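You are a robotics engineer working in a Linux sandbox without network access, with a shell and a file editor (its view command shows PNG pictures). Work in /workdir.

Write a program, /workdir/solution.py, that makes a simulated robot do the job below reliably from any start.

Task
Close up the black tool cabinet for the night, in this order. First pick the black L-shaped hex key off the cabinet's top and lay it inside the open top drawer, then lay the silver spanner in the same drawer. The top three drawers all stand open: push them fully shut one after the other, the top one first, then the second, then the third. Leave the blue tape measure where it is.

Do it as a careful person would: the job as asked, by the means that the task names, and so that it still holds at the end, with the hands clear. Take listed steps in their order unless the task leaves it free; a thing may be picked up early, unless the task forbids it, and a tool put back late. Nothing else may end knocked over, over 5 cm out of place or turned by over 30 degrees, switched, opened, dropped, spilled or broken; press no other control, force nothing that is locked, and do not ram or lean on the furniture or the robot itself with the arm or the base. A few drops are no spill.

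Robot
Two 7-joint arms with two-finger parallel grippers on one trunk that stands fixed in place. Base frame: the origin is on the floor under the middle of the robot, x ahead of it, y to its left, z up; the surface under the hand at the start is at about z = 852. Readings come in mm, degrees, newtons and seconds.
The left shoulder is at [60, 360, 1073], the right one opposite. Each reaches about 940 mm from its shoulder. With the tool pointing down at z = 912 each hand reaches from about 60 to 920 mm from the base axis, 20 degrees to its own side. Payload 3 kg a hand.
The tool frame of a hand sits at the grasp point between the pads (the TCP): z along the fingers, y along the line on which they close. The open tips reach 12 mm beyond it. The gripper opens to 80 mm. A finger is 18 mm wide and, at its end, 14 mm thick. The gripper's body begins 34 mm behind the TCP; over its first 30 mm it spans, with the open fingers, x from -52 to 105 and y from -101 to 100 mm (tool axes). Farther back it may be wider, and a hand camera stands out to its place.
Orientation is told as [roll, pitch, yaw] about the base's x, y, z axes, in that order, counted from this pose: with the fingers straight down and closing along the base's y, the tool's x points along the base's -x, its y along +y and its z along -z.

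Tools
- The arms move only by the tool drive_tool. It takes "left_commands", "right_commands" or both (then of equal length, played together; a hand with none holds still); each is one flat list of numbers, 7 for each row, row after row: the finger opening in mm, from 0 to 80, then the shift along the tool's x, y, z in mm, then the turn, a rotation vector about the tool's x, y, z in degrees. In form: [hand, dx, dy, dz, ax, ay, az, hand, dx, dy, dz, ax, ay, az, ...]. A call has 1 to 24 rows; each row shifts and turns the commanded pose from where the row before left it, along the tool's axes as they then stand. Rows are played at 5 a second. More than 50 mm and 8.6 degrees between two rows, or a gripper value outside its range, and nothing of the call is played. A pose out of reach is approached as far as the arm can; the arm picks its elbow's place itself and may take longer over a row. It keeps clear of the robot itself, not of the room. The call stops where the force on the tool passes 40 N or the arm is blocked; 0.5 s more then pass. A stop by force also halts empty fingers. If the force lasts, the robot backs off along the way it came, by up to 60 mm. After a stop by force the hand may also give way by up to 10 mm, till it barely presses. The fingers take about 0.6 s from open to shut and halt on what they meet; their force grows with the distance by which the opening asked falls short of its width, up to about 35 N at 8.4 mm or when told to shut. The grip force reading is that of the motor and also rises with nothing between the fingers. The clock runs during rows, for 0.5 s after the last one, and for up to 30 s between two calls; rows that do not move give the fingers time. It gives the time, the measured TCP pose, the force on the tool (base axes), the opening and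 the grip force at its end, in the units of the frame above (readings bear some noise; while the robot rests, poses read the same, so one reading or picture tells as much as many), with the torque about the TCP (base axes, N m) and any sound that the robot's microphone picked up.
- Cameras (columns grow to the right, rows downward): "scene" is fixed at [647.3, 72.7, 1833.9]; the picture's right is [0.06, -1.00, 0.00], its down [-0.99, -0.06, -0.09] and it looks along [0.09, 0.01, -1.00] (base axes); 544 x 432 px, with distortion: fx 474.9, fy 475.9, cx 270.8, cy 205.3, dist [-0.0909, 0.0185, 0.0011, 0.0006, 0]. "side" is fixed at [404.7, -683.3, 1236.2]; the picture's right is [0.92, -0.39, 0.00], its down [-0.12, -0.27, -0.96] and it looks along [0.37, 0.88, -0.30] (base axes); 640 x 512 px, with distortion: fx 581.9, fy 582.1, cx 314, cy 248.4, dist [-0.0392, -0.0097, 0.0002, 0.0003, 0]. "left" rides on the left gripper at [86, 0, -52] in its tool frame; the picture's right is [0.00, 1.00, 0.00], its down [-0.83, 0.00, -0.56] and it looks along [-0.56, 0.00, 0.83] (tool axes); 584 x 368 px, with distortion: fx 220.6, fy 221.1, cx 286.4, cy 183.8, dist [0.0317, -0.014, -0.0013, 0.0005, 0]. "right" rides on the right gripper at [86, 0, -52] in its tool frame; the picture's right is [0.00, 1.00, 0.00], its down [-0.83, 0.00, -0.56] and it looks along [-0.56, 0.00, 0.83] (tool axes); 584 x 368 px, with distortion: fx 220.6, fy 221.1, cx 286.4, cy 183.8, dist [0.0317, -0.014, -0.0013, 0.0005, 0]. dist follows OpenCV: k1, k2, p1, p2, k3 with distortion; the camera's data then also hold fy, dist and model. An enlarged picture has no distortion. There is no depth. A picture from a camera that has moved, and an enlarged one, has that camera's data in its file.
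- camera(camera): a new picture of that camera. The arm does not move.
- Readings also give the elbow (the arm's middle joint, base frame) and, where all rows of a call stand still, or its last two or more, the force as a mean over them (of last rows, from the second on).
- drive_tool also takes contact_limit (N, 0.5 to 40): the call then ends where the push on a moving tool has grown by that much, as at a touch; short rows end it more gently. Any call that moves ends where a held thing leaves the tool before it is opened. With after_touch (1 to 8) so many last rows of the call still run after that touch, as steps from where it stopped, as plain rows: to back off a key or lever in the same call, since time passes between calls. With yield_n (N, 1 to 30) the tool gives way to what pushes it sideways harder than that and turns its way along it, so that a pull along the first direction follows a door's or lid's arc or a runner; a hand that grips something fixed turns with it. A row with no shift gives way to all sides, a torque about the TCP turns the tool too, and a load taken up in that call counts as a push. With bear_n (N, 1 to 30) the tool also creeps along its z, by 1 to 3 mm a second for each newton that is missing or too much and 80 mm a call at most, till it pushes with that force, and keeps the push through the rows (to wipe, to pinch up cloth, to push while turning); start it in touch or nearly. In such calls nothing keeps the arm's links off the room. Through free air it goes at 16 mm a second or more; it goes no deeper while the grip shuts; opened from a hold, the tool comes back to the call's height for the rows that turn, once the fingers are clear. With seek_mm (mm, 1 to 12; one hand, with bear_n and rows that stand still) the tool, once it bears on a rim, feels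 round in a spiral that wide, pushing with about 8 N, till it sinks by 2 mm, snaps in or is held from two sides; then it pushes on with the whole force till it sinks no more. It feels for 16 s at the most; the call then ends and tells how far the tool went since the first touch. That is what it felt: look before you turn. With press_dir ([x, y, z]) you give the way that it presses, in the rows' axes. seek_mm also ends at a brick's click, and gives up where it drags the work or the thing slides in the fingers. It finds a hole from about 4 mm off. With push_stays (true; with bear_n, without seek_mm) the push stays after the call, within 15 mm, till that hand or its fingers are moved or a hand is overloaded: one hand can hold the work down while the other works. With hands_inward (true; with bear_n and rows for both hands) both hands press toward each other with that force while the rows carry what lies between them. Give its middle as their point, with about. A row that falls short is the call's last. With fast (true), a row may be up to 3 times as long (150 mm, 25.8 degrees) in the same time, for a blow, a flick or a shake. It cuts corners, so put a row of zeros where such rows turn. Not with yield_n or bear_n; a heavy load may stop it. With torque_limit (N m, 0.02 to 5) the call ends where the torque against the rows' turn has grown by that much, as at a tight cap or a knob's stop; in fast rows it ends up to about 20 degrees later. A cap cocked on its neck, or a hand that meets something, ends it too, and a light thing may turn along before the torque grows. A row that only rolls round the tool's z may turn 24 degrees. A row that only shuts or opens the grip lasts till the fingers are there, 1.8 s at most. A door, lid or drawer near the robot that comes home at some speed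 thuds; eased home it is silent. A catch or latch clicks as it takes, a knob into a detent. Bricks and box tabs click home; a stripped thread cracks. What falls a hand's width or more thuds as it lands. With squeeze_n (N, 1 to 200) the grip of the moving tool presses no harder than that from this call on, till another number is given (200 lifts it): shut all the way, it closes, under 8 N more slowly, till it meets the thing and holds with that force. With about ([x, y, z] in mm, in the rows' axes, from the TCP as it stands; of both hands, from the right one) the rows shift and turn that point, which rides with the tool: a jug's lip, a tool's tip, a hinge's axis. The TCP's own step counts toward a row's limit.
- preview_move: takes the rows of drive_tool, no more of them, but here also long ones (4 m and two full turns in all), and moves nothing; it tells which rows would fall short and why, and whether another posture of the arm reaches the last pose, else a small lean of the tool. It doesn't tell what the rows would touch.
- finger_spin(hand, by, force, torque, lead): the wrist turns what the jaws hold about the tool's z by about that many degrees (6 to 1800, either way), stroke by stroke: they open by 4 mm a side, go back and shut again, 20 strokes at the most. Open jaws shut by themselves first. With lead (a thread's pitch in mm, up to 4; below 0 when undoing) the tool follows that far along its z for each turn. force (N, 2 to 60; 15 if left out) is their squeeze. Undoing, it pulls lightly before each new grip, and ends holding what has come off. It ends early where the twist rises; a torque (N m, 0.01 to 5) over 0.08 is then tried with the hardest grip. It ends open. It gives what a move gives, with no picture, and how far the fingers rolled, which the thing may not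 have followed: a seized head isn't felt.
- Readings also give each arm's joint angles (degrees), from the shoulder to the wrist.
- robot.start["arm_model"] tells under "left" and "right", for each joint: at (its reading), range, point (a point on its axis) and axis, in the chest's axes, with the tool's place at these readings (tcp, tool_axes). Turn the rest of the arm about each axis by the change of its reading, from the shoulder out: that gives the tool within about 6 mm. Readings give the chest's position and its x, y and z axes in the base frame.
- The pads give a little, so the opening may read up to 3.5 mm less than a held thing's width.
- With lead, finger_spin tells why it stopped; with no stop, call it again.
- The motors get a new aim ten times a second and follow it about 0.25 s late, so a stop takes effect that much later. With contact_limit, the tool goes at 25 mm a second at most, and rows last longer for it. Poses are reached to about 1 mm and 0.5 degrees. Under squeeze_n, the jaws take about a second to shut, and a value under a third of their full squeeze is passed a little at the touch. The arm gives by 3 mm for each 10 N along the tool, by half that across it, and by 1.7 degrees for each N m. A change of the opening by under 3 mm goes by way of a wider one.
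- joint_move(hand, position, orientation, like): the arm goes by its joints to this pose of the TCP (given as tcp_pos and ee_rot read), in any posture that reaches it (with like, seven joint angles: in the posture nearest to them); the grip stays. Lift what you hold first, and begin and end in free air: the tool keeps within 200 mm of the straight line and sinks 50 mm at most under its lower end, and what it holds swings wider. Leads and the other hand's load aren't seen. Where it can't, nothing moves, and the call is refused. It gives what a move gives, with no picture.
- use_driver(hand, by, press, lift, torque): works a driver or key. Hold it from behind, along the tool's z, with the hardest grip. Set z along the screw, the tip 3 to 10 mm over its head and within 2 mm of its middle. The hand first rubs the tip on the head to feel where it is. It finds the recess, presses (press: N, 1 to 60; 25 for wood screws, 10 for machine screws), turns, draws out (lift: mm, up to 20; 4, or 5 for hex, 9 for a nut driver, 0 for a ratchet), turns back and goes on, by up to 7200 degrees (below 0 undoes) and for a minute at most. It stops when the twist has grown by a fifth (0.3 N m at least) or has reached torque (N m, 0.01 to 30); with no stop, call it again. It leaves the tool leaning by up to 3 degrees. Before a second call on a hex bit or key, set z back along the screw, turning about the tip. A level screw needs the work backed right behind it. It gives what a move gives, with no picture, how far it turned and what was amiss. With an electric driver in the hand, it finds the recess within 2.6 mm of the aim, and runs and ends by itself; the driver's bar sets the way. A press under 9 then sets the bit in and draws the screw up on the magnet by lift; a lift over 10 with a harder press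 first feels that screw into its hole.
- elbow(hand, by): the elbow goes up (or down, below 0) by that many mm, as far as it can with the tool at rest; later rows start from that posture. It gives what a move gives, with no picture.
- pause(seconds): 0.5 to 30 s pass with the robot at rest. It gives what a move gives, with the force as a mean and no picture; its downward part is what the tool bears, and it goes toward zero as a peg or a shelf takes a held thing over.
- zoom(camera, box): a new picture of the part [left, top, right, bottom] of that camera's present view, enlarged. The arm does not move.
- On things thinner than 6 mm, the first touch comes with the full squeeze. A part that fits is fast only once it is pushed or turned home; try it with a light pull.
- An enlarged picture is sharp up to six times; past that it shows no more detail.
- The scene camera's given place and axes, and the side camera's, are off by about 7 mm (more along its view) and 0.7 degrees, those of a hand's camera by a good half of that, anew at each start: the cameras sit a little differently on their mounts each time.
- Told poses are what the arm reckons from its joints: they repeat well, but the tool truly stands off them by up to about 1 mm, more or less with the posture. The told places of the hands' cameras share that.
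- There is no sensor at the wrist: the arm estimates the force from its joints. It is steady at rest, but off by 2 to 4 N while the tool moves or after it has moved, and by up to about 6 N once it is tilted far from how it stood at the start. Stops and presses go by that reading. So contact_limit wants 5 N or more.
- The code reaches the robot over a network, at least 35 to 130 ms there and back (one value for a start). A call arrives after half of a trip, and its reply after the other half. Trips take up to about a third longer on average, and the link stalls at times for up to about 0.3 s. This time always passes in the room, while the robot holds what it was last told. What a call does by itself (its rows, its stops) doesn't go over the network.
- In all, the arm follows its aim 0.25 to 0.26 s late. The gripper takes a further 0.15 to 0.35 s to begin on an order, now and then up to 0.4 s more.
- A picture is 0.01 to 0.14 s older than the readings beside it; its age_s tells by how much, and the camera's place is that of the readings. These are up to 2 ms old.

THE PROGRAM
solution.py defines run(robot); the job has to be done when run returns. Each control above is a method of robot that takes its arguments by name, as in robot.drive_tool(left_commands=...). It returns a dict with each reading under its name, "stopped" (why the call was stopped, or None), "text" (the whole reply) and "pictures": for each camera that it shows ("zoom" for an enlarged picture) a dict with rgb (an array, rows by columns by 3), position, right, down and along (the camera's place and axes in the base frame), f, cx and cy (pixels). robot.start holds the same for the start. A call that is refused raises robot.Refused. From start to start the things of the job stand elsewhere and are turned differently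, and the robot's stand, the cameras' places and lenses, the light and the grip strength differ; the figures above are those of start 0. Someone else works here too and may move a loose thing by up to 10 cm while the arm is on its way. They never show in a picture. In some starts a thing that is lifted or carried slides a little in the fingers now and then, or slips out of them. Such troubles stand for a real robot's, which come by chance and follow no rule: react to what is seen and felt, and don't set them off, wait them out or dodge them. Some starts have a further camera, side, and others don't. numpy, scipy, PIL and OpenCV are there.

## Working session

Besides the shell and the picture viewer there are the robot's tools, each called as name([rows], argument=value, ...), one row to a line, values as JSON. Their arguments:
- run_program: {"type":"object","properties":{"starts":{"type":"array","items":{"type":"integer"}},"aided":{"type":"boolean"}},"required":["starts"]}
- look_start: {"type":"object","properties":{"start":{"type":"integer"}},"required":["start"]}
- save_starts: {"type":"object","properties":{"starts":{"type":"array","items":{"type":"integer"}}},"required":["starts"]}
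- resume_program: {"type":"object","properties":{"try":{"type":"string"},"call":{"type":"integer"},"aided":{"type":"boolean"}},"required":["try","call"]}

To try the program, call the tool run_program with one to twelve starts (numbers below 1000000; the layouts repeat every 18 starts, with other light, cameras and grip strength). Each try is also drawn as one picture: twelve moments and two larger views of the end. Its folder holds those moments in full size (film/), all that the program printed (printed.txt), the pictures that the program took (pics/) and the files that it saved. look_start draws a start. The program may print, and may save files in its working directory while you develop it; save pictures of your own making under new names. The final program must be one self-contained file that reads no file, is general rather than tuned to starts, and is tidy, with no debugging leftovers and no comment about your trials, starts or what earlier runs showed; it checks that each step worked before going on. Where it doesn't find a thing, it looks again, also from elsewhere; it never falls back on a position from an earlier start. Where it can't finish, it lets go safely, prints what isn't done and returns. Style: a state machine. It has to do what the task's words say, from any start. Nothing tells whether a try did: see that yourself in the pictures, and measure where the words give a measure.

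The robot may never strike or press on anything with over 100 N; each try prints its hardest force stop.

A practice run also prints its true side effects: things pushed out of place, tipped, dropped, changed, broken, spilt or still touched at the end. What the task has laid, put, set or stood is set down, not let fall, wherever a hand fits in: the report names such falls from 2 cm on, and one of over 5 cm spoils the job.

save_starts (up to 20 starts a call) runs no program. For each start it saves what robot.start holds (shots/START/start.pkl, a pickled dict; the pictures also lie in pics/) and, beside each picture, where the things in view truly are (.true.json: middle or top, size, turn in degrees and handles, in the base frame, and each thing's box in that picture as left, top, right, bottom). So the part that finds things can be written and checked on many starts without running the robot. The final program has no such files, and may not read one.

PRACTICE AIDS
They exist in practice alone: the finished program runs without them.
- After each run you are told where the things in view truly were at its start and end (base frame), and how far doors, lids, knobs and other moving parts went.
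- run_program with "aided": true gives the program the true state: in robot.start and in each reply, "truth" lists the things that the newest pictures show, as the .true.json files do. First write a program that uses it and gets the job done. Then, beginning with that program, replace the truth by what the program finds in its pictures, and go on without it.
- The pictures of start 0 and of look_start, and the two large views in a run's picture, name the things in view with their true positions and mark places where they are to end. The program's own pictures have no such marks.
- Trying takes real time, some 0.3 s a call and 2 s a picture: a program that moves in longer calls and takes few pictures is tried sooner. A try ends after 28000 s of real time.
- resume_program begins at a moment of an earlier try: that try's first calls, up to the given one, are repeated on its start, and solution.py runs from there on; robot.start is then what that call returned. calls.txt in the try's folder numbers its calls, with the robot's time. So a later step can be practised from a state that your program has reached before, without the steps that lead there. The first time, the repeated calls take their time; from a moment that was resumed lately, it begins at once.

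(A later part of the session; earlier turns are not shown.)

```bash
cd /workdir/dev; wc -l src/*.py; cat src/00_head.py src/10_geom.py src/20_plan.py
```

```text
   17 src/00_head.py
  315 src/10_geom.py
  347 src/20_plan.py
  146 src/30_view.py
  147 src/32_survey.py
  153 src/34_things.py
  121 src/40_rig.py
   58 src/45_eyes.py
  357 src/50_job.py
 1661 total
"""Lay the hex key and the spanner in the tool cabinet's top drawer, then shut three drawers.

Lengths are in mm and angles in degrees. Plans are made in the cabinet's frame: a runs from the
middle of its face into it, b to the left, z up from the floor. A hand pose is (a, b, z, yaw, pitch):
the fingers always close along a level line, and with a positive pitch the hand's camera is uppermost.
"""
import copy
import itertools
from collections import Counter
from dataclasses import dataclass, field
from enum import Enum, auto

import cv2
import numpy as np
from scipy.optimize import minimize
from scipy.spatial.transform import Rotation

# ---------------------------------------------------------------- the robot and the things

HANDS = ("left", "right")
SIDE = {"left": 1.0, "right": -1.0}
WRIST_BACK, WRIST_OUT = 207.0, 88.0      # the wrist centre, behind the TCP and off the tool's axis
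UPPER_ARM, FOREARM, ELBOW_KINKS = 326.6, 392.8, (14.6, 12.1)
STRETCH = (300.0, 711.0)                 # usable distances from the shoulder to the wrist centre
TWIST = (-190.0, 100.0)                  # usable angles of the last joint
TOOL_DOWN = np.diag([-1.0, 1.0, -1.0])

DEPTH, HALF_WIDTH, TOP_Z, RIM_Z, RIM = 460.0, 340.0, 960.0, 972.0, 10.0
FLOOR_Z, WALL_Z, PANEL_Z, HANDLE_Z = 852.0, 909.0, 930.0, 924.0    # of the top drawer
HALF_DRAWER, HALF_PANEL, HALF_HANDLE = 303.0, 318.0, 295.0
PANEL, HANDLE, HANDLE_ROOT, LIP, DRAWER_STEP = 21.0, 32.5, 3.0, 24.0, 93.5
DRAWERS = ("top", "second", "third")
TRAVEL_Z = 1110.0


@dataclass(frozen=True)
class Shape:
    """A loose thing: rectangles (x0, x1, y0, y1) in its own frame, and where the fingers can get at it."""
    name: str
    parts: tuple
    height: float
    balance: tuple = (0.0, 0.0)
    holds: tuple = ()                    # (x, y, direction of the bar, its width)


KEY = Shape("hex key", ((-4.5, 104.5, -4.5, 4.5), (-4.5, 4.5, 4.5, 40.5)), 9.0, (37.0, 6.0),
            tuple((x, 0.0, 0.0, 9.0) for x in (4, 24, 34, 44, 56, 68, 80, 94))
            + ((0.0, 26.0, 90.0, 9.0), (0.0, 32.0, 90.0, 9.0)))
SPANNER = Shape("spanner", ((-65.0, 58.0, -7.0, 7.0), (58.0, 87.0, -15.0, 15.0), (-87.0, -65.0, -11.0, 11.0)),
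                9.0, (2.0, 0.0), tuple((x, 0.0, 0.0, 13.0) for x in (-68, -52, -39, -26, -13, 0, 13, 26, 42, 64)))
TAPE = Shape("tape measure", ((-37.0, 37.0, -18.0, 18.0),), 67.0)


def turn(points, angle):
    """Turn points about the vertical; they may have two or more coordinates."""
    points = np.array(points, float)
    c, s = np.cos(np.radians(angle)), np.sin(np.radians(angle))
    x, y = points[..., 0].copy(), points[..., 1].copy()
    points[..., 0], points[..., 1] = c * x - s * y, s * x + c * y
    return points


def wrap(angle):
    return (angle + 180.0) % 360.0 - 180.0


def unit(vectors):
    return vectors / np.linalg.norm(vectors, axis=-1, keepdims=True)


def box(a0, a1, b0, b1, z0, z1):
    """A solid as (middle, half sizes, yaw)."""
    return [(a0 + a1) / 2, (b0 + b1) / 2, (z0 + z1) / 2, abs(a1 - a0) / 2, abs(b1 - b0) / 2, (z1 - z0) / 2, 0.0]


def balls(xs, ys, zs, radius):
    return [(x, y, z, radius) for x in xs for y in ys for z in zs]


def clearance(spheres, solids):
    """The least distance between spheres (x, y, z, radius) and solids; below zero they overlap."""
    spheres, solids = np.reshape(spheres, (-1, 4)), np.reshape(solids, (-1, 7))
    if not len(solids):
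        return np.inf
    offsets = np.abs(turn(spheres[:, None, :3] - solids[:, :3], -solids[:, 6])) - solids[:, 3:6]
    distance = np.linalg.norm(np.maximum(offsets, 0.0), axis=2) + np.minimum(offsets.max(axis=2), 0.0)
    return float((distance - spheres[:, 3:]).min())


@dataclass
class Thing:
    """A shape lying somewhere in the cabinet's frame."""
    shape: Shape
    at: np.ndarray
    yaw: float
    z: float = TOP_Z
    mirror: float = 1.0
    score: float = 0.0

    def spot(self, points):
        return self.at + turn(np.asarray(points, float) * (1.0, self.mirror), self.yaw)

    @property
    def middle(self):
        return self.spot(self.shape.balance)

    def moved(self, pivot, shift, angle):
        return Thing(self.shape, pivot + shift + turn(self.at - pivot, angle), self.yaw + angle, self.z, self.mirror)

    def apart(self, other):
        """How far the same thing has gone between two sightings, at the end that went farthest."""
        ends = [(x, y) for x0, x1, y0, y1 in self.shape.parts for x, y in ((x0, y0), (x1, y1))]
        return float(np.hypot(np.linalg.norm(self.spot(ends) - other.spot(ends), axis=1).max(), self.z - other.z))

    def corners(self):
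        return np.array([(*self.spot((x, y)), z) for x0, x1, y0, y1 in self.shape.parts
                         for x in (x0, x1) for y in (y0, y1) for z in (self.z, self.z + self.shape.height)])

    def solids(self):
        half = self.shape.height / 2
        return [[*self.spot(((x0 + x1) / 2, (y0 + y1) / 2)), self.z + half, (x1 - x0) / 2, (y1 - y0) / 2, half, self.yaw]
                for x0, x1, y0, y1 in self.shape.parts]

    def spheres(self):
        radius = 4.0
        points = self.spot([point for x0, x1, y0, y1 in self.shape.parts for point in itertools.product(
            np.linspace(x0 + radius, x1 - radius, int((x1 - x0) / 8) + 1),
            np.linspace(y0 + radius, y1 - radius, int((y1 - y0) / 8) + 1))])
        return np.c_[points, np.full(len(points), self.z + self.shape.height / 2), np.full(len(points), radius)]


BODY = np.array(
    balls((-10, 10), np.linspace(-92, 92, 15), (-44,), 10.0)
    + balls((-17, 17), np.linspace(-91, 91, 11), (-62, -80, -98), 12.0)
    + balls((-47, -33), (-11, 0, 11), (-49, -62, -75), 5.5)
    + [(94, 0, -66, 20.0), (75, 0, -75, 6.0), (60, 0, -82, 6.0), (45, 0, -88, 6.0)]
    + balls((0,), (0,), (-140, -175, -210, -250), 46.0) + balls((-14, 14), (-66, 66), (-130,), 23.0))


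def finger_spheres(opening):
    half = opening / 2
    return np.array([ball for side in (-1, 1) for ball in (
        balls((-7, 0, 7), side * (half + np.array([2, 7, 12])), (10, 4, -2), 2.0)
        + balls((-5, 5), (side * (half + 12),), (-9,), 5.0)
        + balls((-5, 5), (side * (half + 17),), (-18,), 5.5)
        + balls((-5, 5), (side * (half + 20),), (-28,), 6.0))])


def tool_axes(pose):
    """The tool's x, y and z as columns."""
    cy, sy = np.cos(np.radians(pose[3])), np.sin(np.radians(pose[3]))
    cp, sp = np.cos(np.radians(pose[4])), np.sin(np.radians(pose[4]))
    return np.array([[-cy * cp, -sy, -cy * sp], [-sy * cp, cy, -sy * sp], [sp, 0.0, -cp]])


def carried(spheres, pose):
    """Spheres given in the tool's frame, where they are at a pose."""
    return np.c_[pose[:3] + spheres[:, :3] @ tool_axes(pose).T, spheres[:, 3]]


def in_hand(spheres, pose):
    return np.c_[(spheres[:, :3] - pose[:3]) @ tool_axes(pose), spheres[:, 3]]


def tip_drop(pitch):
    """How far the fingertips' lowest edge hangs under the TCP."""
    return 12.0 * np.cos(np.radians(pitch)) + 9.0 * abs(np.sin(np.radians(pitch)))


def shifted(pose, a=0.0, b=0.0, z=0.0):
    return pose + np.array([a, b, z, 0.0, 0.0])


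def backed(pose, distance):
    """The pose drawn back along the fingers."""
    return shifted(pose, *(-distance * tool_axes(pose)[:, 2]))


def between(poses, step, turn_step):
    """The poses on the straight way through the given ones, the first left out."""
    way = []
    for start, end in zip(poses, poses[1:]):
        change = end - start
        count = int(max(1, np.ceil(np.linalg.norm(change[:3]) / step), np.ceil(np.hypot(*change[3:]) / turn_step)))
        way += [start + change * (i + 1) / count for i in range(count)]
    return way


@dataclass
class Cabinet:
    """Where the cabinet stands in the base frame and how far its drawers are out."""
    at: np.ndarray
    yaw: float
    out: list = field(default_factory=lambda: [0.0, 0.0, 0.0])

    def to_base(self, points):
        return turn(points, self.yaw) + np.append(self.at, 0.0)

    def from_base(self, points):
        return turn(np.asarray(points) - np.append(self.at, 0.0), -self.yaw)

    def shows(self, points, eye):
        """Which points just over the top, or over the top drawer's floor, an eye sees against a plain ground."""
        def within(z, a0, a1, half):
            crossing = points + (eye - points) * (z - points[..., 2:]) / (eye[2] - points[..., 2:])
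            return (crossing[..., 0] > a0 + 2.0) & (crossing[..., 0] < a1 - 2.0) & (np.abs(crossing[..., 1]) < half - 2.0)

        if points[..., 2].min() > TOP_Z:
            return np.any([within(TOP_Z, *area) & within(RIM_Z, *area)
                           for area in ((RIM, DEPTH - RIM, HALF_WIDTH - RIM), (-100.0, 0.0, HALF_DRAWER - 20.0))], axis=0)
        return (np.all([within(z, PANEL - self.out[0], DEPTH, HALF_DRAWER - 4.0) for z in (FLOOR_Z, PANEL_Z)], axis=0)
                & np.all([within(z, -np.inf, 0.0, np.inf) for z in (PANEL_Z, RIM_Z)], axis=0))

    def has_room_for(self, thing):
        """Whether a thing can lie as it was seen: on the top, perhaps across its front rim, or in the top drawer."""
        a, b, _ = thing.corners().T
        if thing.z == TOP_Z:
            return thing.middle[0] > -8.0 and 36.0 < a.max() < DEPTH and np.abs(b).max() < HALF_WIDTH
        return a.min() > PANEL - 10.0 - self.out[0] and np.abs(b).max() < HALF_DRAWER + 6.0

    def drawer_solids(self, index):
        out, down = self.out[index], index * DRAWER_STEP
        return [box(-out, PANEL - out, -HALF_PANEL, HALF_PANEL, PANEL_Z - DRAWER_STEP - down, PANEL_Z - down),
                box(-out - HANDLE, -out, -HALF_HANDLE, HALF_HANDLE, HANDLE_Z - LIP - down, HANDLE_Z - down),
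                box(-out, 1.0, -HALF_DRAWER, HALF_DRAWER, FLOOR_Z - 8.0 - down, FLOOR_Z - down),
                *(box(-out, 1.0, side * (HALF_DRAWER - 4.0), side * HALF_DRAWER, FLOOR_Z - down, WALL_Z - down)
                  for side in (-1, 1))]

    def solids(self):
        """The cabinet, and the space behind and beside it, where other furniture stands."""
        return [box(0.0, DEPTH, -HALF_WIDTH, HALF_WIDTH, 0.0, TOP_Z),
                box(0.0, RIM, -HALF_WIDTH, HALF_WIDTH, TOP_Z - 20.0, RIM_Z + 1.0),
                box(DEPTH - RIM, DEPTH + 500.0, -2000.0, 2000.0, 0.0, 2500.0),
                box(-HANDLE, 0.0, -HALF_HANDLE, HALF_HANDLE, 0.0, HANDLE_Z - 3 * DRAWER_STEP),
                *(box(0.0, DEPTH, side * (HALF_WIDTH - RIM), side * HALF_WIDTH, TOP_Z - 20.0, RIM_Z + 1.0) for side in (-1, 1)),
                *(box(-20.0, DEPTH, side * 600.0, side * 2000.0, 0.0, 2500.0) for side in (-1, 1)),
                *(solid for index in range(3) for solid in self.drawer_solids(index))]


class Arm:
    """One arm's kinematics in the cabinet's frame: quick estimates of its reach, and its full postures."""

    def __init__(self, hand, start, cabinet):
        model, chest = start["arm_model"][hand], np.array(start["chest axes"])
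        self.hand, self.side, self.ahead = hand, SIDE[hand], -cabinet.yaw
        self.home, self.limits = np.array(model["at"]), np.array(model["range"])
        self.points = cabinet.from_base(start["chest position"] + np.array([*model["point"], model["tcp"]]) @ chest)
        self.axes = unit(turn(np.array([*model["axis"], *model["tool_axes"]]) @ chest, -cabinet.yaw))
        self.shoulder = self.points[0]

    def stretch(self, pose):
        along = tool_axes(pose)[:, 2]
        to_shoulder = self.shoulder - pose[:3] + WRIST_BACK * along
        axial = to_shoulder @ along
        return float(np.hypot(axial, np.linalg.norm(to_shoulder - axial * along) - WRIST_OUT))

    def bearing(self, pose):
        a, b, _ = backed(pose, WRIST_BACK)[:3] - self.shoulder
        return self.ahead + wrap(np.degrees(np.arctan2(b, a)) - self.ahead)

    def twist(self, pose):
        return self.side * (pose[3] - self.bearing(pose))

    def unwound(self, pose, twist=sum(TWIST) / 2):
        """The same pose with its yaw counted so that the last joint is nearest to this twist."""
        turns = np.round((twist - self.twist(pose)) / 360.0)
        return pose + np.array([0.0, 0.0, 0.0, 360.0 * self.side * turns, 0.0])

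    def allows(self, pose):
        return STRETCH[0] <= self.stretch(pose) <= STRETCH[1] and TWIST[0] <= self.twist(pose) <= TWIST[1]

    def spheres(self, pose):
        """The hand without its fingers, and the wrist."""
        along = tool_axes(pose)[:, 2]
        inward = turn((-1.0, 0.0, 0.0), self.bearing(pose))
        inward = unit(inward - (inward @ along) * along)
        wrist, across = pose[:3] - WRIST_BACK * along + WRIST_OUT * inward, np.cross(along, inward)
        return np.r_[carried(BODY, pose), [[*(wrist + offset * across), 48.0] for offset in (-45.0, 0.0, 45.0)]]

    def chain(self, joints):
        """A point and the axis of each joint, followed by the TCP and the tool's axes."""
        points, axes = self.points.copy(), self.axes.copy()
        turns = Rotation.from_rotvec(self.axes[:7] * (np.asarray(joints) - self.home)[:, None], degrees=True).as_matrix()
        for i in range(6, -1, -1):
            points[i + 1:] = points[i] + (points[i + 1:] - points[i]) @ turns[i].T
            axes[i + 1:] = axes[i + 1:] @ turns[i].T
        return points, axes

    def links(self, joints):
        """Spheres round the upper arm, the elbow, the forearm and the wrist."""
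        points, axes = self.chain(joints)
        back = axes[4] * np.sign(axes[4] @ (points[3] - points[4]))
        return np.array([[*(points[0] + share * (points[2] - points[0])), 72.0] for share in (0.0, 0.33, 0.67, 1.0)]
                        + [[*(points[3] + offset * axes[3]), 62.0] for offset in (-55.0, 55.0)]
                        + [[*(points[4] + distance * back), 62.0] for distance in (130.0, 210.0, 290.0, 370.0)]
                        + [[*(points[4] + distance * back + offset * axes[5]), 50.0]
                           for distance in (0.0, 90.0) for offset in (-80.0, 0.0, 80.0)])

    def plain_posture(self, pose):
        """Rough joint angles for a pose, with the whole arm in one upright plane."""
        bearing, stretch, along = self.bearing(pose), min(self.stretch(pose), STRETCH[1]), tool_axes(pose)[:, 2]
        outward = turn((1.0, 0.0, 0.0), bearing)
        lean = np.arctan2(along @ outward, -along[2])
        rise = pose[2] + WRIST_BACK * np.cos(lean) - WRIST_OUT * np.sin(lean) - self.shoulder[2]
        slope, at_shoulder, at_wrist = np.degrees([
            np.arcsin(np.clip(rise / stretch, -1.0, 1.0)),
            np.arccos((UPPER_ARM ** 2 + stretch ** 2 - FOREARM ** 2) / (2 * UPPER_ARM * stretch)),
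            np.arccos((FOREARM ** 2 + stretch ** 2 - UPPER_ARM ** 2) / (2 * FOREARM * stretch))])
        upper, fore = slope + at_shoulder + ELBOW_KINKS[0], slope - at_wrist - ELBOW_KINKS[1]
< truncated lines 321-445 >
...0):
            joints, cost = None, 0.0
            for pose in poses:
                joints = arm.posture(pose, swivel, joints)
                room = -np.inf if joints is None else clearance(arm.links(joints), self.solids)
                if room < ARM_ROOM:
                    break
                slack = np.abs(arm.limits - joints[:, None]).min()
                cost = max(cost, 0.1 * abs(swivel) + 0.25 * max(0.0, 80.0 - room) + 0.5 * max(0.0, 20.0 - slack)
                           + 0.1 * max(0.0, abs(joints[4]) - 50.0))
            else:
                if best is None or cost < best[1]:
                    best = swivel, cost
            if best and best[1] <= 0.1 * (abs(swivel) + 15.0):
                break
        return best

    def route(self, hand, start, end, opening):
        """Waypoints for an empty hand: straight if that is clear, else upright over everything."""
        arm = self.arms[hand]

        def raised(pose):
            return shifted(pose, z=max(0.0, TRAVEL_Z - pose[2]))

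        def overhead(pose):
            high = raised(pose) * (1.0, 1.0, 1.0, 1.0, 0.0)
            while arm.stretch(high) > STRETCH[1] - 40.0:
                high = shifted(high, *(10.0 * unit(arm.shoulder[:2] - high[:2])))
            return high

        room = min(30.0, self.room(hand, start, opening) - 1.0, self.room(hand, end, opening) - 1.0)
        for middle in ([], [np.array([*end[:2], *start[2:]])], [np.array([*start[:2], *end[2:]])],
                       [overhead(start)], [overhead(end)], [raised(start)], [raised(end)],
                       [overhead(start), overhead(end)], [overhead(start), raised(end)], [raised(start), overhead(end)],
                       [raised(start), raised(end)]):
            if self.passable(hand, [start, *middle, end], opening, room=room):
                return [*middle, end]
        return [raised(start), overhead(start), overhead(end), raised(end), end]

    def hops(self, hand, start, waypoints, swivel):
        """A way in short steps, each with a swivel that keeps the elbow clear; the last has the given one."""
        poses = between([start, *waypoints], 120.0, 35.0)
        return [(pose, (self.elbow(hand, [pose]) or (swivel,))[0]) for pose in poses[:-1]] + [(poses[-1], swivel)]

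    def stands(self, poses):
        """Of some poses (hand, pose), those that are well in reach and clear, with their swivels, easiest first."""
        found = []
        for hand, pose in poses:
            arm = self.arms[hand]
            pose = arm.unwound(pose)
            elbow = arm.allows(pose) and self.room(hand, pose, 80.0) > 40.0 and self.elbow(hand, [pose])
            if elbow:
                found.append((elbow[1] + 0.02 * abs(arm.stretch(pose) - 550.0) + 0.02 * abs(arm.twist(pose)), hand, pose, elbow[0]))
        return [stand[1:] for stand in sorted(found, key=lambda each: each[0])]

    def parking(self, hand):
        """A pose before the shoulder, as far to the side as the room allows."""
        arm = self.arms[hand]
        for angle in arm.ahead + arm.side * np.array([30.0, 15.0, 0.0]):
            pose = np.array([*(arm.shoulder + turn((340.0, 0.0, 130.0), angle)), angle, 0.0])
            if self.room(hand, pose, 80.0) > 80.0:
                break
        return pose

    def ranked(self, touches, steps, like, most):
        """The best few touches that pass all the steps; each step may add to their cost."""
        good = []
        for touch in sorted(touches, key=lambda each: each.cost):
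            bound = good[0].cost + 6.0 if good else np.inf
            if touch.cost > bound or len(good) == most:
                break
            wanted = (like is None or touch.resembles(like)) and not any(touch.repeats(other) for other in self.failed)
            if wanted and all(step(touch) and touch.cost < bound for step in steps):
                good = sorted(good + [touch], key=lambda each: each.cost)
        return good

    def fit_body(self, touch):
        arm = self.arms[touch.hand]
        if not all(arm.allows(pose) for pose in touch.approach):
            return False
        room = clearance(np.vstack([arm.spheres(pose) for pose in touch.approach]), self.solids)
        touch.cost += 1.5 * max(0.0, 14.0 - room)
        return room >= BODY_ROOM

    def fit_elbow(self, touch):
        found = self.elbow(touch.hand, touch.stations)
        if found:
            touch.swivel, touch.cost = found[0], touch.cost + found[1]
        return bool(found)

    # ------------------------------------------------------------ lifting a thing into the drawer

    def picks(self, thing, like=None, most=10):
        """Pinches by which a thing can be lifted and laid in the drawer, best first."""
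        touches = []
        for (x, y, direction, width), arm, flip, pitch in itertools.product(
                thing.shape.holds, self.arms.values(), (0.0, 180.0), np.arange(-20.0, 31.0, 5.0)):
            spot = thing.spot((x, y))
            offset = np.linalg.norm(spot - thing.middle)
            pose = arm.unwound(np.array([*spot, thing.z + tip_drop(pitch), thing.yaw + direction + flip, pitch]))
            if offset < 45.0 and arm.allows(pose):
                cost = (0.5 * abs(pitch) + 0.25 * offset + 0.002 * offset ** 2
                        + 0.25 * max(0.0, arm.stretch(pose) - 680.0) + 0.03 * abs(arm.twist(pose)))
                touches.append(Touch(arm.hand, pose, thing, cost, width))
        return self.ranked(touches, (self.fit_body, self.fit_fingers, self.fit_carry, self.fit_elbow), like, most)

    def fit_fingers(self, touch):
        """Give a pinch the opening that leaves its fingers the most room."""
        around, best = self.standing_on(touch.thing.z), -np.inf
        near = np.r_[around, touch.thing.solids()]
        for opening in touch.width + np.array([4, 6, 8, 11, 15, 20, 26, 34]):
            fingers = [carried(finger_spheres(opening), pose) for pose in touch.approach[2:]]
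            if clearance(fingers[-1], around) < 0.5:
                break
            room = min(12.0, clearance(np.vstack(fingers), near))
            if room > best:
                best, touch.opening = room, opening
        touch.cost += 0.25 * (12.0 - best) ** 2
        return best >= FINGER_ROOM and self.passable(touch.hand, touch.approach[:3], touch.opening, room=3.0)

    def fit_carry(self, touch):
        found = self.carry_way(touch.hand, touch.pose, touch.load, touch.width)
        if found:
            touch.way, touch.cost = found[0], touch.cost + found[1]
        return bool(found)

    def carry_way(self, hand, start, load, width):
        """The lowest clear way from a pose to a berth, and its cost; None if there is none."""
        for cost, berth in itertools.islice(self.berths(hand, start, load, width), 8):
            for lift in (LIFT, 55.0, 85.0, TOP_Z - FLOOR_Z + LIFT):
                up, over = shifted(start, z=lift), shifted(berth, z=start[2] + lift - berth[2])
                for way in ([up, over], [up, np.array([*over[:3], *up[3:]]), over]):
                    if self.passable(hand, way, width, load):
                        return [*way, berth], cost + 0.1 * (lift - LIFT)
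        return None

    def berths(self, hand, start, load, width):
        """Poses that lay the load on the drawer's floor, best first, each with its cost."""
        arm, pitch = self.arms[hand], start[4]
        gap, found = self.cabinet.out[0] - PANEL, []
        low = np.r_[finger_spheres(width + RELEASE), load]
        for yaw in np.arange(0.0, 360.0, 6.0):
            pose = np.array([0.0, 0.0, FLOOR_Z + tip_drop(pitch), yaw, pitch])
            a, _, z, radius = carried(np.r_[BODY, low], pose).T
            inner = (a + radius)[z - radius < RIM_Z + 5.0].max()
            outer = (a - radius)[z - radius < PANEL_Z + 5.0].min()
            spare = (gap - inner + outer) / 2
            if spare < LOAD_ROOM:
                continue
            for b in np.arange(-200.0, 201.0, 40.0):
                berth = arm.unwound(shifted(pose, -inner - spare, b))
                if arm.allows(berth):
                    found.append((2.0 * max(0.0, 18.0 - spare) + 0.04 * abs(berth[3] - start[3]) + 0.015 * abs(b - start[1])
                                  + 0.01 * abs(b) + 0.1 * max(0.0, abs(arm.stretch(berth) - 550.0) - 110.0), spare, berth))
        around, laid = self.standing_on(FLOOR_Z), [solid for solid in self.loose if solid[2] < TOP_Z]
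        for cost, spare, berth in sorted(found, key=lambda each: each[0])[:150]:
            needed = max(LOAD_ROOM, min(spare, 14.0) - 2.0)
            if (clearance(carried(low, berth), laid) > 30.0 and clearance(carried(low, berth), around) >= needed
                    and clearance(arm.spheres(berth), self.solids) >= needed):
                yield cost, berth

    # ------------------------------------------------------------ sliding a thing to where it can be lifted

    def slides(self, thing, like=None):
        """Presses with shut fingertips on a thing's back, which draw it to a better place, best first."""
        if thing.z != TOP_Z:
            return []
        touches = []
        tips = [(0.0, x) for x in (-6.0, 0.0, 6.0)] + [(pitch, -9.0 * np.sign(pitch)) for pitch in (-20.0, 20.0, 30.0, 40.0, 48.0)]
        for (x, y, direction, _), arm, yaw, (pitch, tip) in itertools.product(
                thing.shape.holds, self.arms.values(), np.arange(0.0, 360.0, 15.0), tips):
            spot = thing.spot((x, y))
            pose = np.array([*spot, thing.z + thing.shape.height, thing.yaw + direction + yaw, pitch])
            pose = arm.unwound(shifted(pose, *(-tool_axes(pose) @ (tip, 0.0, 12.0))))
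            if arm.allows(pose):
                lengthwise = abs(np.sin(np.radians(yaw))) ** 4 if tip else 0.0
                cost = (0.3 * abs(pitch) + 0.3 * np.linalg.norm(spot - thing.middle) + 15.0 * lengthwise
                        + 0.4 * max(0.0, arm.stretch(pose) - 680.0) + 0.03 * abs(arm.twist(pose)))
                touches.append(Touch(arm.hand, pose, thing, cost))
        havens = self.havens(thing)
        return self.ranked(touches, (self.fit_body, lambda touch: self.fit_slide(touch, havens), self.fit_elbow), like, 6)

    def lean_for(self, spot, direction):
        """The least pitch at which a hand reaches a bar on the top."""
        return next((pitch for pitch in np.arange(0.0, 26.0, 5.0) for arm in self.arms.values() for flip in (0.0, 180.0)
                     if arm.stretch(np.array([*spot, TOP_Z + tip_drop(pitch), direction + flip, pitch])) < 700.0), 60.0)

    def havens(self, thing):
        """Some places on the top from which the thing could be lifted, even if it turns a little, as (cost, thing lying there)."""
        x, y, direction, _ = min(thing.shape.holds, key=lambda hold: np.hypot(*np.subtract(hold[:2], thing.shape.balance)))
        around, tall, found = self.standing_on(TOP_Z), [solid for solid in self.loose if solid[2] > RIM_Z], []
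        for a, b, angle in itertools.product(np.arange(45.0, 260.0, 20.0), np.arange(-280.0, 281.0, 35.0), np.arange(-44.0, 45.0, 22.0)):
            there = thing.moved(thing.middle, (a, b) - thing.middle, angle)
            spot = there.spot((x, y))
            leans = [self.lean_for(spot, there.yaw + direction + slip) for slip in (0.0, -12.0, 12.0)]
            if leans[0] > 25.0 or clearance(there.spheres(), around) < 16.0:
                continue
            swept = [thing.moved(thing.middle, share * (there.middle - thing.middle), share * angle).spheres()
                     for share in np.linspace(0.1, 1.0, 10)]
            tight = min(12.0, clearance(np.vstack(swept), around))
            if tight > min(5.0, clearance(thing.spheres(), around)):
                ball = [*spot, TOP_Z + 5.0, 0.0]
                found.append((0.6 * np.mean(leans) + 0.6 * max(0.0, 55.0 - clearance(ball, around)) + 0.15 * max(0.0, 130.0 - clearance(ball, tall))
                              + 0.03 * np.linalg.norm(there.middle - thing.middle) + 0.008 * angle ** 2 + (12.0 - tight), there))
        return list(itertools.islice((haven for haven in sorted(found, key=lambda each: each[0])[:20] if self.picks(haven[1], most=1)), 6))

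    def fit_slide(self, touch, havens):
        """Give a press its way to the best haven that it reaches, else a part of such a way."""
        arm, fingers, around = self.arms[touch.hand], finger_spheres(0.0), self.standing_on(TOP_Z)
        if clearance(np.vstack([carried(fingers, pose) for pose in touch.approach]), around) < 3.0:
            return False
        middle = touch.thing.middle
        for share, (cost, there) in itertools.product((1.0, 0.6, 0.3), havens):
            shift, angle = share * (there.middle - middle), share * (there.yaw - touch.thing.yaw)
            end = np.array([*(middle + shift + turn(touch.pose[:2] - middle, angle)), *(touch.pose[2:] + (0.0, angle, 0.0))])
            way = between([touch.pose, end, shifted(end, z=HOVER_UP), backed(shifted(end, z=HOVER_UP), HOVER_BACK)], 15.0, 6.0)
            if (all(arm.allows(pose) for pose in way)
                    and all(clearance(carried(fingers, pose), around) > 3.0 and clearance(arm.spheres(pose), self.solids) > BODY_ROOM
                            for pose in way)):
                touch.way, touch.cost = [end], touch.cost + cost + 100.0 * (1.0 - share)
                return True
        return False

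    # ------------------------------------------------------------ pushing a drawer

    def pushes(self, index, hand_at_work):
        """Ways to push a drawer shut with the fingertips on its handle, best first."""
        out, found = self.cabinet.out[index], []
        shut = Cabinet(self.cabinet.at, self.cabinet.yaw, [0.0 if i == index else each for i, each in enumerate(self.cabinet.out)])
        solids = np.array(shut.solids() + self.loose)
        for arm, b, yaw, first, last in itertools.product(self.arms.values(), np.arange(-200.0, 201.0, 50.0), (0.0, -12.0, 12.0),
                                                          (-25.0, -35.0, -45.0), (-35.0, -45.0, -55.0)):
            push = Push(arm.hand, index, b, yaw, (first, last), out + PUSH_RUN_UP)
            start, end = push.pose(push.length), push.pose(0.0)
            if first < last or not (arm.allows(start) and arm.allows(end)):
                continue
            room = min(clearance(arm.spheres(end), solids), clearance(arm.spheres(push.pose(out)), self.solids))
            bend = min(arm.plain_posture(pose)[5] for pose in (start, end))
            if room > BODY_ROOM + 3.0:
                push.cost = (0.03 * abs(b) + 0.3 * abs(yaw) + 0.15 * (first - last) + 0.06 * abs(arm.twist(start))
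                             + 0.8 * max(0.0, 20.0 - room) + 0.3 * max(0.0, 10.0 - bend) + 6.0 * (arm.hand != hand_at_work)
                             + 0.1 * max(0.0, 430.0 - arm.stretch(start), arm.stretch(end) - 660.0))
                found.append(push)
        return self.ranked(found, (self.fit_elbow,), None, 4)
```

```bash
cd /workdir/dev; cat src/30_view.py src/32_survey.py
```

```text
# ---------------------------------------------------------------- pictures

FINGER_HULL = np.array([(x, y, z) for x in (-11.0, 11.0) for y, z in ((-1, 13), (15, 13), (-1, -7), (33, -24), (40, -40), (8, -40))])
FINGER_EDGES = np.array([[(9.0, 8.9, 7.6), (9.0, 9.0, -4.3)], [(6.1, 7.7, -5.2), (-7.5, 8.0, -5.0)],
                         [(9.0, 13.7, -4.2), (9.0, 13.6, 7.7)], [(10.0, 24.5, -21.1), (10.0, 15.5, -7.8)],
                         [(-10.0, 8.9, -6.1), (-10.0, 13.8, -15.7)]])


def cut(start, end, length=40.0):
    """A straight edge in short pieces, each with its two ends."""
    stops = np.linspace(start, end, max(1, int(np.linalg.norm(np.subtract(end, start)[:3]) / length)) + 1)
    return np.stack([stops[:-1], stops[1:]], axis=1)


class View:
    """One picture with its camera's data. The mount is that camera's error: a shift and a turn in its own axes."""

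    def __init__(self, camera, picture, mount):
        self.camera, self.mount = camera, mount
        self.rgb = np.asarray(picture["rgb"], np.float32)
        self.grey = self.rgb.mean(axis=2)
        self.free = np.pad(np.ones(np.subtract(self.grey.shape, 4), np.float32), 2)
        self.position = np.array(picture["position"], float)
        self.axes = np.array([picture[name] for name in ("right", "down", "along")], float)
        self.focal = np.array([picture["f"], picture.get("fy", picture["f"])])
        self.centre = np.array([picture["cx"], picture["cy"]])
        self.lens = np.zeros(5) if picture.get("dist") is None else np.array(picture["dist"], float)
        self.fingers = np.empty((0, 2, 3))

    def project(self, points, mount=None):
        """The pixels of points in the base frame; far off the picture for those that the lens can't see."""
        mount = self.mount if mount is None else mount
        local = ((points - self.position) @ self.axes.T - mount[:3]) @ Rotation.from_rotvec(mount[3:], degrees=True).as_matrix()
        x, y = (local[..., i] / np.maximum(local[..., 2], 1e-3) for i in (0, 1))
        k1, k2, p1, p2, _ = self.lens
        r2 = np.minimum(x * x + y * y, 3.0)
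        x, y = np.clip(x, -9.0, 9.0), np.clip(y, -9.0, 9.0)
        radial = 1.0 + k1 * r2 + k2 * r2 * r2 + 2.0 * (p1 * y + p2 * x) * (r2 < 3.0)
        return self.centre + self.focal * np.stack([x * radial + p2 * r2, y * radial + p1 * r2], axis=-1)

    def outline(self, points, margin):
        """A mask of the hull of some points, widened by a few pixels."""
        mask = np.zeros_like(self.free)
        points = points[(points - self.position) @ self.axes[2] > 10.0]
        if len(points):
            hull = cv2.convexHull(np.round(self.project(points)).astype(np.int32))
            cv2.fillConvexPoly(mask, hull, 1.0)
            cv2.polylines(mask, [hull], True, 1.0, 2 * margin + 1)
        return mask

    def show_fingers(self, position, axes, gap):
        """Note where the camera's own fingers are: they hide things, and when wide open their edges are landmarks."""
        for side in (-1.0, 1.0):
            self.free *= 1.0 - self.outline(position + ((FINGER_HULL + (0.0, gap / 2, 0.0)) * (1.0, side, 1.0)) @ axes.T, 3)
        if gap > 70.0:
            edges = np.concatenate([cut(*edge, 4.0) for edge in FINGER_EDGES + (0.0, gap / 2, 0.0)])
            self.fingers = position + np.r_[edges[:, ::-1], edges * (1.0, -1.0, 1.0)] @ axes.T

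    def without(self, cabinet, things):
        """The same view with these things masked out."""
        view = copy.copy(self)
        for part in (part for thing in things for part in thing.corners().reshape(-1, 8, 3)):
            view.free = view.free * (1.0 - self.outline(cabinet.to_base(part), 3))
        return view

    def hide(self, spheres):
        """Mask out parts of the robot."""
        depths = (spheres[:, :3] - self.position) @ self.axes[2]
        slants = np.linalg.norm(spheres[:, :3] - self.position, axis=1) / np.maximum(depths, 1.0)
        for pixel, depth, slant, radius in zip(self.project(spheres[:, :3]), depths, slants, spheres[:, 3]):
            if depth > radius and slant < 2.5:
                cv2.circle(self.free, np.round(pixel).astype(int).tolist(), int(self.focal[0] * slant * (radius + 12.0) / depth), 0.0, -1)


def sample(image, pixels):
    pixels = np.asarray(pixels, np.float32)
    return cv2.remap(image, pixels.reshape(len(pixels), -1, 2), None, cv2.INTER_LINEAR).reshape(pixels.shape[:-1] + image.shape[2:])


class Chart:
    """A square of a level plane, cut into cells; its rows are counted along the first axis."""

    def __init__(self, middle, reach, cell):
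        self.middle, self.cell, self.half = np.asarray(middle, float), cell, int(reach / cell)
        steps = np.arange(-self.half, self.half + 1) * cell
        self.places = self.middle + np.stack(np.meshgrid(steps, steps, indexing="ij"), axis=-1)

    def points(self, z):
        return np.dstack([self.places, np.full(self.places.shape[:2], z)])

    def slopes(self, layer, known, blur, most):
        """A layer's gradient per mm, cut off at a given size, and zero where the layer isn't known."""
        known = (known > 0.99).astype(np.float32)
        smooth = cv2.GaussianBlur(layer * known, (0, 0), blur) / (cv2.GaussianBlur(known, (0, 0), blur) + 1e-6)
        slopes = np.dstack(np.gradient(smooth, self.cell)) * cv2.erode(known, np.ones((3, 3)))[..., None]
        return (slopes * most / np.maximum(np.linalg.norm(slopes, axis=2, keepdims=True), most)).astype(np.float32)

    def turned(self, layer, yaw):
        """The layer with its rows counted along another direction."""
        return cv2.warpAffine(layer, cv2.getRotationMatrix2D((self.half, self.half), -yaw, 1.0), layer.shape[:2])

    def turned_slopes(self, slopes, yaw):
        along, across = cv2.split(self.turned(slopes, yaw))
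        c, s = float(np.cos(np.radians(yaw))), float(np.sin(np.radians(yaw)))
        return c * along + s * across, c * across - s * along

    def mean(self, layer, x0, x1, y0, y1):
        """For each cell, the layer's mean over a rectangle placed from that cell."""
        size = [2 * round(abs(high - low) / self.cell / 2) + 1 for low, high in ((y0, y1), (x0, x1))]
        return self.offset(cv2.blur(layer, size, borderType=cv2.BORDER_CONSTANT), (x0 + x1) / 2, (y0 + y1) / 2)

    def offset(self, layer, x, y):
        """For each cell, the layer's value so far from it."""
        return cv2.warpAffine(layer, np.array([[1.0, 0.0, -y / self.cell], [0.0, 1.0, -x / self.cell]]), layer.shape)

    def peak(self, layer, yaw):
        """The highest value of a turned layer, and its place."""
        index = np.unravel_index(layer.argmax(), layer.shape)
        return float(layer[index]), self.middle + turn((np.array(index) - self.half) * self.cell, yaw)


def search_cabinet(view):
    """The cabinet's rough place in a picture: a dark top with a drawer toward the robot. Gives (score, cabinet)."""
    chart, light = Chart((600.0, 0.0), 1150.0, 6.0), np.log(cv2.GaussianBlur(view.grey, (0, 0), 1.0) + 8.0)
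    top, low = (view.project(chart.points(z)) for z in (RIM_Z, HANDLE_Z - 5.0))
    top_slopes, low_slopes = (chart.slopes(sample(light, pixels), sample(view.free, pixels), 0.9, 0.025) / 0.025 for pixels in (top, low))
    darkest = np.percentile(light[view.free > 0.5], 20)
    dark = ((1.0 - np.clip((sample(light, top) - darkest - 0.25) / 0.12, 0.0, 4.0)) * sample(view.free, top)).astype(np.float32)
    best = -np.inf, Cabinet(np.array([2000.0, 0.0]), 0.0)
    for yaw in np.arange(-90.0, 91.0, 1.5):
        (along, across), (low_along, low_across) = (chart.turned_slopes(slopes, yaw) for slopes in (top_slopes, low_slopes))
        handle = chart.mean(-low_along, 0.0, 0.0, -HALF_HANDLE, HALF_HANDLE)
        score = (chart.mean(along, DEPTH, DEPTH, -HALF_WIDTH, HALF_WIDTH)
                 + 0.5 * chart.mean(along, RIM, RIM, -HALF_DRAWER, HALF_DRAWER)
                 + cv2.dilate(handle, np.ones((75, 1)), anchor=(0, 74))
                 + 2.0 * chart.mean(chart.turned(dark, yaw), 10.0, DEPTH - 10.0, 10.0 - HALF_WIDTH, HALF_WIDTH - 10.0))
        for side in (-1, 1):
            score += side * (0.8 * chart.mean(across, 0.0, DEPTH, side * HALF_WIDTH, side * HALF_WIDTH)
                             + 0.3 * chart.mean(low_across, -100.0, 0.0, side * HALF_DRAWER, side * HALF_DRAWER))
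            score -= 0.2 * chart.mean(along, 0.0, 0.0, side * (HALF_WIDTH - 25.0), side * HALF_WIDTH)
        value, at = chart.peak(score, yaw)
        if value > best[0] and turn(at, -yaw)[0] > 300.0:
            best = value, Cabinet(at, yaw)
    return best


def measure_opening(view, cabinet, index):
    """How far a drawer is out, from where its dark inside ends at the bright handle; 0 if no inside shows, None if it is hidden."""
    eye, z = cabinet.from_base(view.position), HANDLE_Z + 4.0 - index * DRAWER_STEP
    overhangs = [(0.0, RIM_Z)] + [(-HANDLE, HANDLE_Z - upper * DRAWER_STEP - down) for upper in range(index) for down in (0.0, LIP)]
    covered = max(0.0, *((eye[0] - a) * (eye[2] - z) / (eye[2] - height) - eye[0] for a, height in overhangs))
    outs = np.arange(covered + 12.0, 460.0)
    pixels = view.project(cabinet.to_base(np.stack(np.broadcast_arrays(-outs[:, None], np.arange(-280.0, 281.0, 5.0), z), axis=-1)))
    seen = sample(view.free, pixels) > 0.99
    light = np.ma.median(np.ma.array(sample(view.grey, pixels) + 8.0, mask=~seen), axis=1).filled(np.nan)
    light[seen.sum(axis=1) < 15] = np.nan
    mat = view.project(cabinet.to_base(Chart((DEPTH / 2, 0.0), 200.0, 10.0).points(TOP_Z)))
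    if np.median(light[:5]) > 1.7 * np.percentile(sample(view.grey, mat) + 8.0, 40):
        return 0.0
    for i in range(len(outs) - 32):
        if np.isnan(light[i:i + 9]).any():
            break
        if light[i + 8] > 1.7 * light[i]:
            return outs[i + np.nanargmax(light[i + 2:i + 31] - light[i:i + 29])] + 1.0 + HANDLE_ROOT
    return None


class Survey:
    """Fits the cabinet's place, its top drawer's opening and the cameras' mounts to the edges in the pictures."""

    SPREAD = np.array([80.0, 80.0, 6.0, 80.0, 4.0, 4.0, 9.0, 0.45, 0.45, 0.45] + [2.5, 2.5, 5.0, 0.25, 0.25, 0.25] * 2)
    MOUNTS = {"scene": slice(4, 10), "left": slice(10, 16), "right": slice(16, 22)}
    BLEED = 0.27                          # pixels by which a bright side spreads into a dark one

    def __init__(self):
        self.state, self.guess, self.doubt, self.marks = np.zeros(22), np.zeros(22), self.SPREAD, []

    def mount(self, camera):
        return self.state[self.MOUNTS[camera]]

    def begin(self, cabinet):
        self.guess[:4] = *cabinet.at, cabinet.yaw, cabinet.out[0]
        self.state[:], self.marks = self.guess, []

    def cabinet(self):
        """The cabinet as fitted; the lower drawers, which the top one hides, are taken to be as far out."""
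        return Cabinet(self.state[:2].copy(), self.state[2], [self.state[3]] * 3)

    def edges(self, view, with_drawer):
        """The cabinet's edges in sight, in pieces that have their brighter side to the right.

        A point's fourth number tells whether it moves with the drawer, and its fifth whether the edge
        is plain enough to be measured; the others only help to tell the plain ones from their neighbours.
        """
        eye, out, lines = self.cabinet().from_base(view.position), self.state[3], []
        middle = np.array([DEPTH / 2, 0.0, 0.0, 0.0, 0.0])
        for facing in (0.0, 90.0, 180.0, 270.0):
            reach, half = (HALF_WIDTH, DEPTH / 2) if facing % 180.0 else (DEPTH / 2, HALF_WIDTH)
            inside = reach - RIM - turn(eye - middle[:3], -facing)[0]
            band = view.focal[0] * (RIM_Z - TOP_Z) * inside / (inside ** 2 + (eye[2] - TOP_Z) ** 2)
            from_afar = view.camera == "scene"
            ridges = [(reach - RIM - 0.7, TOP_Z, -1.0, 1.0)] if band > 2.5 else []
            if band > 2.5 or (from_afar and band > 0.5):
                ridges.append((reach - RIM, RIM_Z - 1.0, 1.0, 0.0))
            if facing != 180.0 and inside > 0.0:
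                ridges.append((reach - 0.5, RIM_Z - 1.5, 1.0, float(from_afar and band <= 2.5)))
            if facing == 180.0 and from_afar and inside < -90.0:
                ridges.append((reach - 0.5, RIM_Z - 1.5, -1.0, 1.0))
            lines += [middle + turn([(x, end * way * (half - 20.0), z, 0.0, plain) for end in (-1, 1)], facing)
                      for x, z, way, plain in ridges]
        inner = -10.0 - max(eye[0], 0.0) * (RIM_Z - WALL_Z) / (eye[2] - RIM_Z)
        if with_drawer and inner > 70.0 - out:
            lines += [[(a, side * HALF_DRAWER, WALL_Z, 0.0, 1.0) for a in (inner, 30.0 - out)[::side]]
                      for side in (-1, 1) if side * eye[1] < HALF_DRAWER - 15.0]
        if with_drawer and inner > 10.0 - out and (view.camera == "scene" or eye[0] > PANEL - out):
            ridges = [(HANDLE_ROOT, PANEL_Z, 1.0), (PANEL - 3.0, PANEL_Z, 0.0)] if eye[0] > PANEL - out else [(HANDLE_ROOT, HANDLE_Z, 1.0)]
            lines += [[(a, b, z, 1.0, plain) for b in (290.0, -290.0)] for a, z, plain in ridges]
        return np.concatenate([cut(*line) for line in lines])

    @staticmethod
    def placed(points, state):
        """Points in the base frame; those of the fingers, which have three numbers, are so already."""
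        if points.shape[-1] == 3:
            return points
        return turn(points[..., :3] - points[..., 3:4] * (state[3], 0.0, 0.0), state[2]) + (*state[:2], 0.0)

    def across(self, view, points, normals):
        """Where points lie in the picture, measured along their normals, and how that changes with the state."""
        def at(state):
            return (view.project(self.placed(points, state), state[self.MOUNTS[view.camera]]) * normals).sum(axis=1)

        here, rates = at(self.state), np.zeros((len(points), len(self.state)))
        for i in np.r_[0:4, self.MOUNTS[view.camera]]:
            rates[:, i] = (at(self.state + 0.01 * np.eye(len(self.state))[i]) - here) / 0.01
        return here, rates

    def match(self, view, pieces, ranges):
        """Mark edges in a picture, near where the best of all changes of the state within the ranges puts them."""
        on_cabinet, ends, rows = pieces.shape[-1] > 3, self.placed(pieces, self.state), np.arange(len(pieces))
        pixels = view.project(ends[:, :1] + np.linspace(0.05, 0.95, 10)[:, None] * np.diff(ends, axis=1))
        runs = pixels[:, -1] - pixels[:, 0]
        normals, offsets = unit(np.c_[-runs[:, 1], runs[:, 0]] + 1e-9), np.arange(-80, 81) / 2
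        grid = pixels[:, :, None] + offsets[:, None] * normals[:, None, None]
        profile = cv2.GaussianBlur(sample(view.grey, grid).mean(axis=1), (7, 1), 1.2) + 8.0
        free = cv2.erode(sample(view.free if on_cabinet else np.ones_like(view.free), grid).min(axis=1), np.ones((1, 9))) > 0.99
        slope = np.gradient(profile, axis=1) * free * (np.linalg.norm(runs, axis=1) > 3.0)[:, None]
        support = cv2.GaussianBlur(np.clip(slope / np.sqrt(profile), -0.2, 1.2).astype(np.float32), (13, 1), 2.0)
        here, rates = self.across(view, pieces.mean(axis=1), normals)
        changes = np.stack(np.meshgrid(*(np.linspace(-reach, reach, count) for reach, count in ranges.values())), axis=-1)
        tried = np.clip(np.round(2.0 * changes.reshape(-1, len(ranges)) @ rates[:, list(ranges)].T).astype(np.int16) + 80, 6, 154)
        window = tried[support[rows, tried].sum(axis=1).argmax()][:, None] + np.arange(-5, 6)
        peak = window[rows, slope[rows[:, None], window].argmax(axis=1)]
        before, top, after = (slope[rows, peak + step] for step in (-1, 0, 1))
        found = (top > 0.035 * profile[rows, peak]) & (top > before) & (top >= after) & (np.minimum(before, after) > 0.0)
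        if on_cabinet:
            found &= pieces[:, 0, 4] > 0.5
        target = here + self.BLEED + offsets[peak] + 0.25 * (before - after) / np.minimum(before - 2.0 * top + after, -1e-6)
        spread = np.hypot(0.6, (7.0 if view.camera == "scene" else 2.0) * np.linalg.norm(rates[:, :2], axis=1))
        if found.any():
            self.marks.append((view, *(each[found] for each in (pieces.mean(axis=1), normals, target, spread))))

    def solve(self):
        """Fit the state to all marks, heeding stray ones less and less."""
        if not self.marks:
            return
        here, rates, target, spread = (np.concatenate(part) for part in zip(*((*self.across(*mark[:3]), *mark[3:]) for mark in self.marks)))
        weights = spread ** -2.0
        for tolerance in (6.0, 3.0, 1.5, 1.0, 0.7, 0.7, 0.7):
            system = rates.T @ (weights[:, None] * rates) + np.diag(self.SPREAD ** -2.0)
            change = np.linalg.solve(system, rates.T @ (weights * (target - here)) + (self.guess - self.state) / self.SPREAD ** 2)
            weights = spread ** -2.0 / (1.0 + ((target - here - rates @ change) / (tolerance * spread)) ** 2) ** 2
        self.state += change
        self.doubt = np.sqrt(np.diag(np.linalg.inv(system)))

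    def add(self, view, leeway, with_drawer=False):
        """Take in a picture in which the cabinet may be off by the leeway."""
        first, kept = self.MOUNTS[view.camera].start, len(self.marks)
        for share in (1.0, 0.2):
            del self.marks[kept:]
            if len(view.fingers):
                self.match(view, view.fingers, {i: (3.5 * share * max(self.doubt[i], 0.4), 21) for i in range(first, first + 3)})
                if share == 1.0:
                    self.solve()
            count = 2 * int(np.clip(leeway * share / 3.0, 3.0, 11.0)) + 1
            ranges = {0: (leeway * share, count), 1: (leeway * share, count), 2: (0.06 * leeway * share, 7)}
            if with_drawer:
                ranges[3] = (min(leeway, 20.0) * share, 11)
            if view.camera == "scene":
                ranges[first + 2] = (20.0 * share, 5)
            self.match(view, self.edges(view, with_drawer), ranges)
            self.solve()
```

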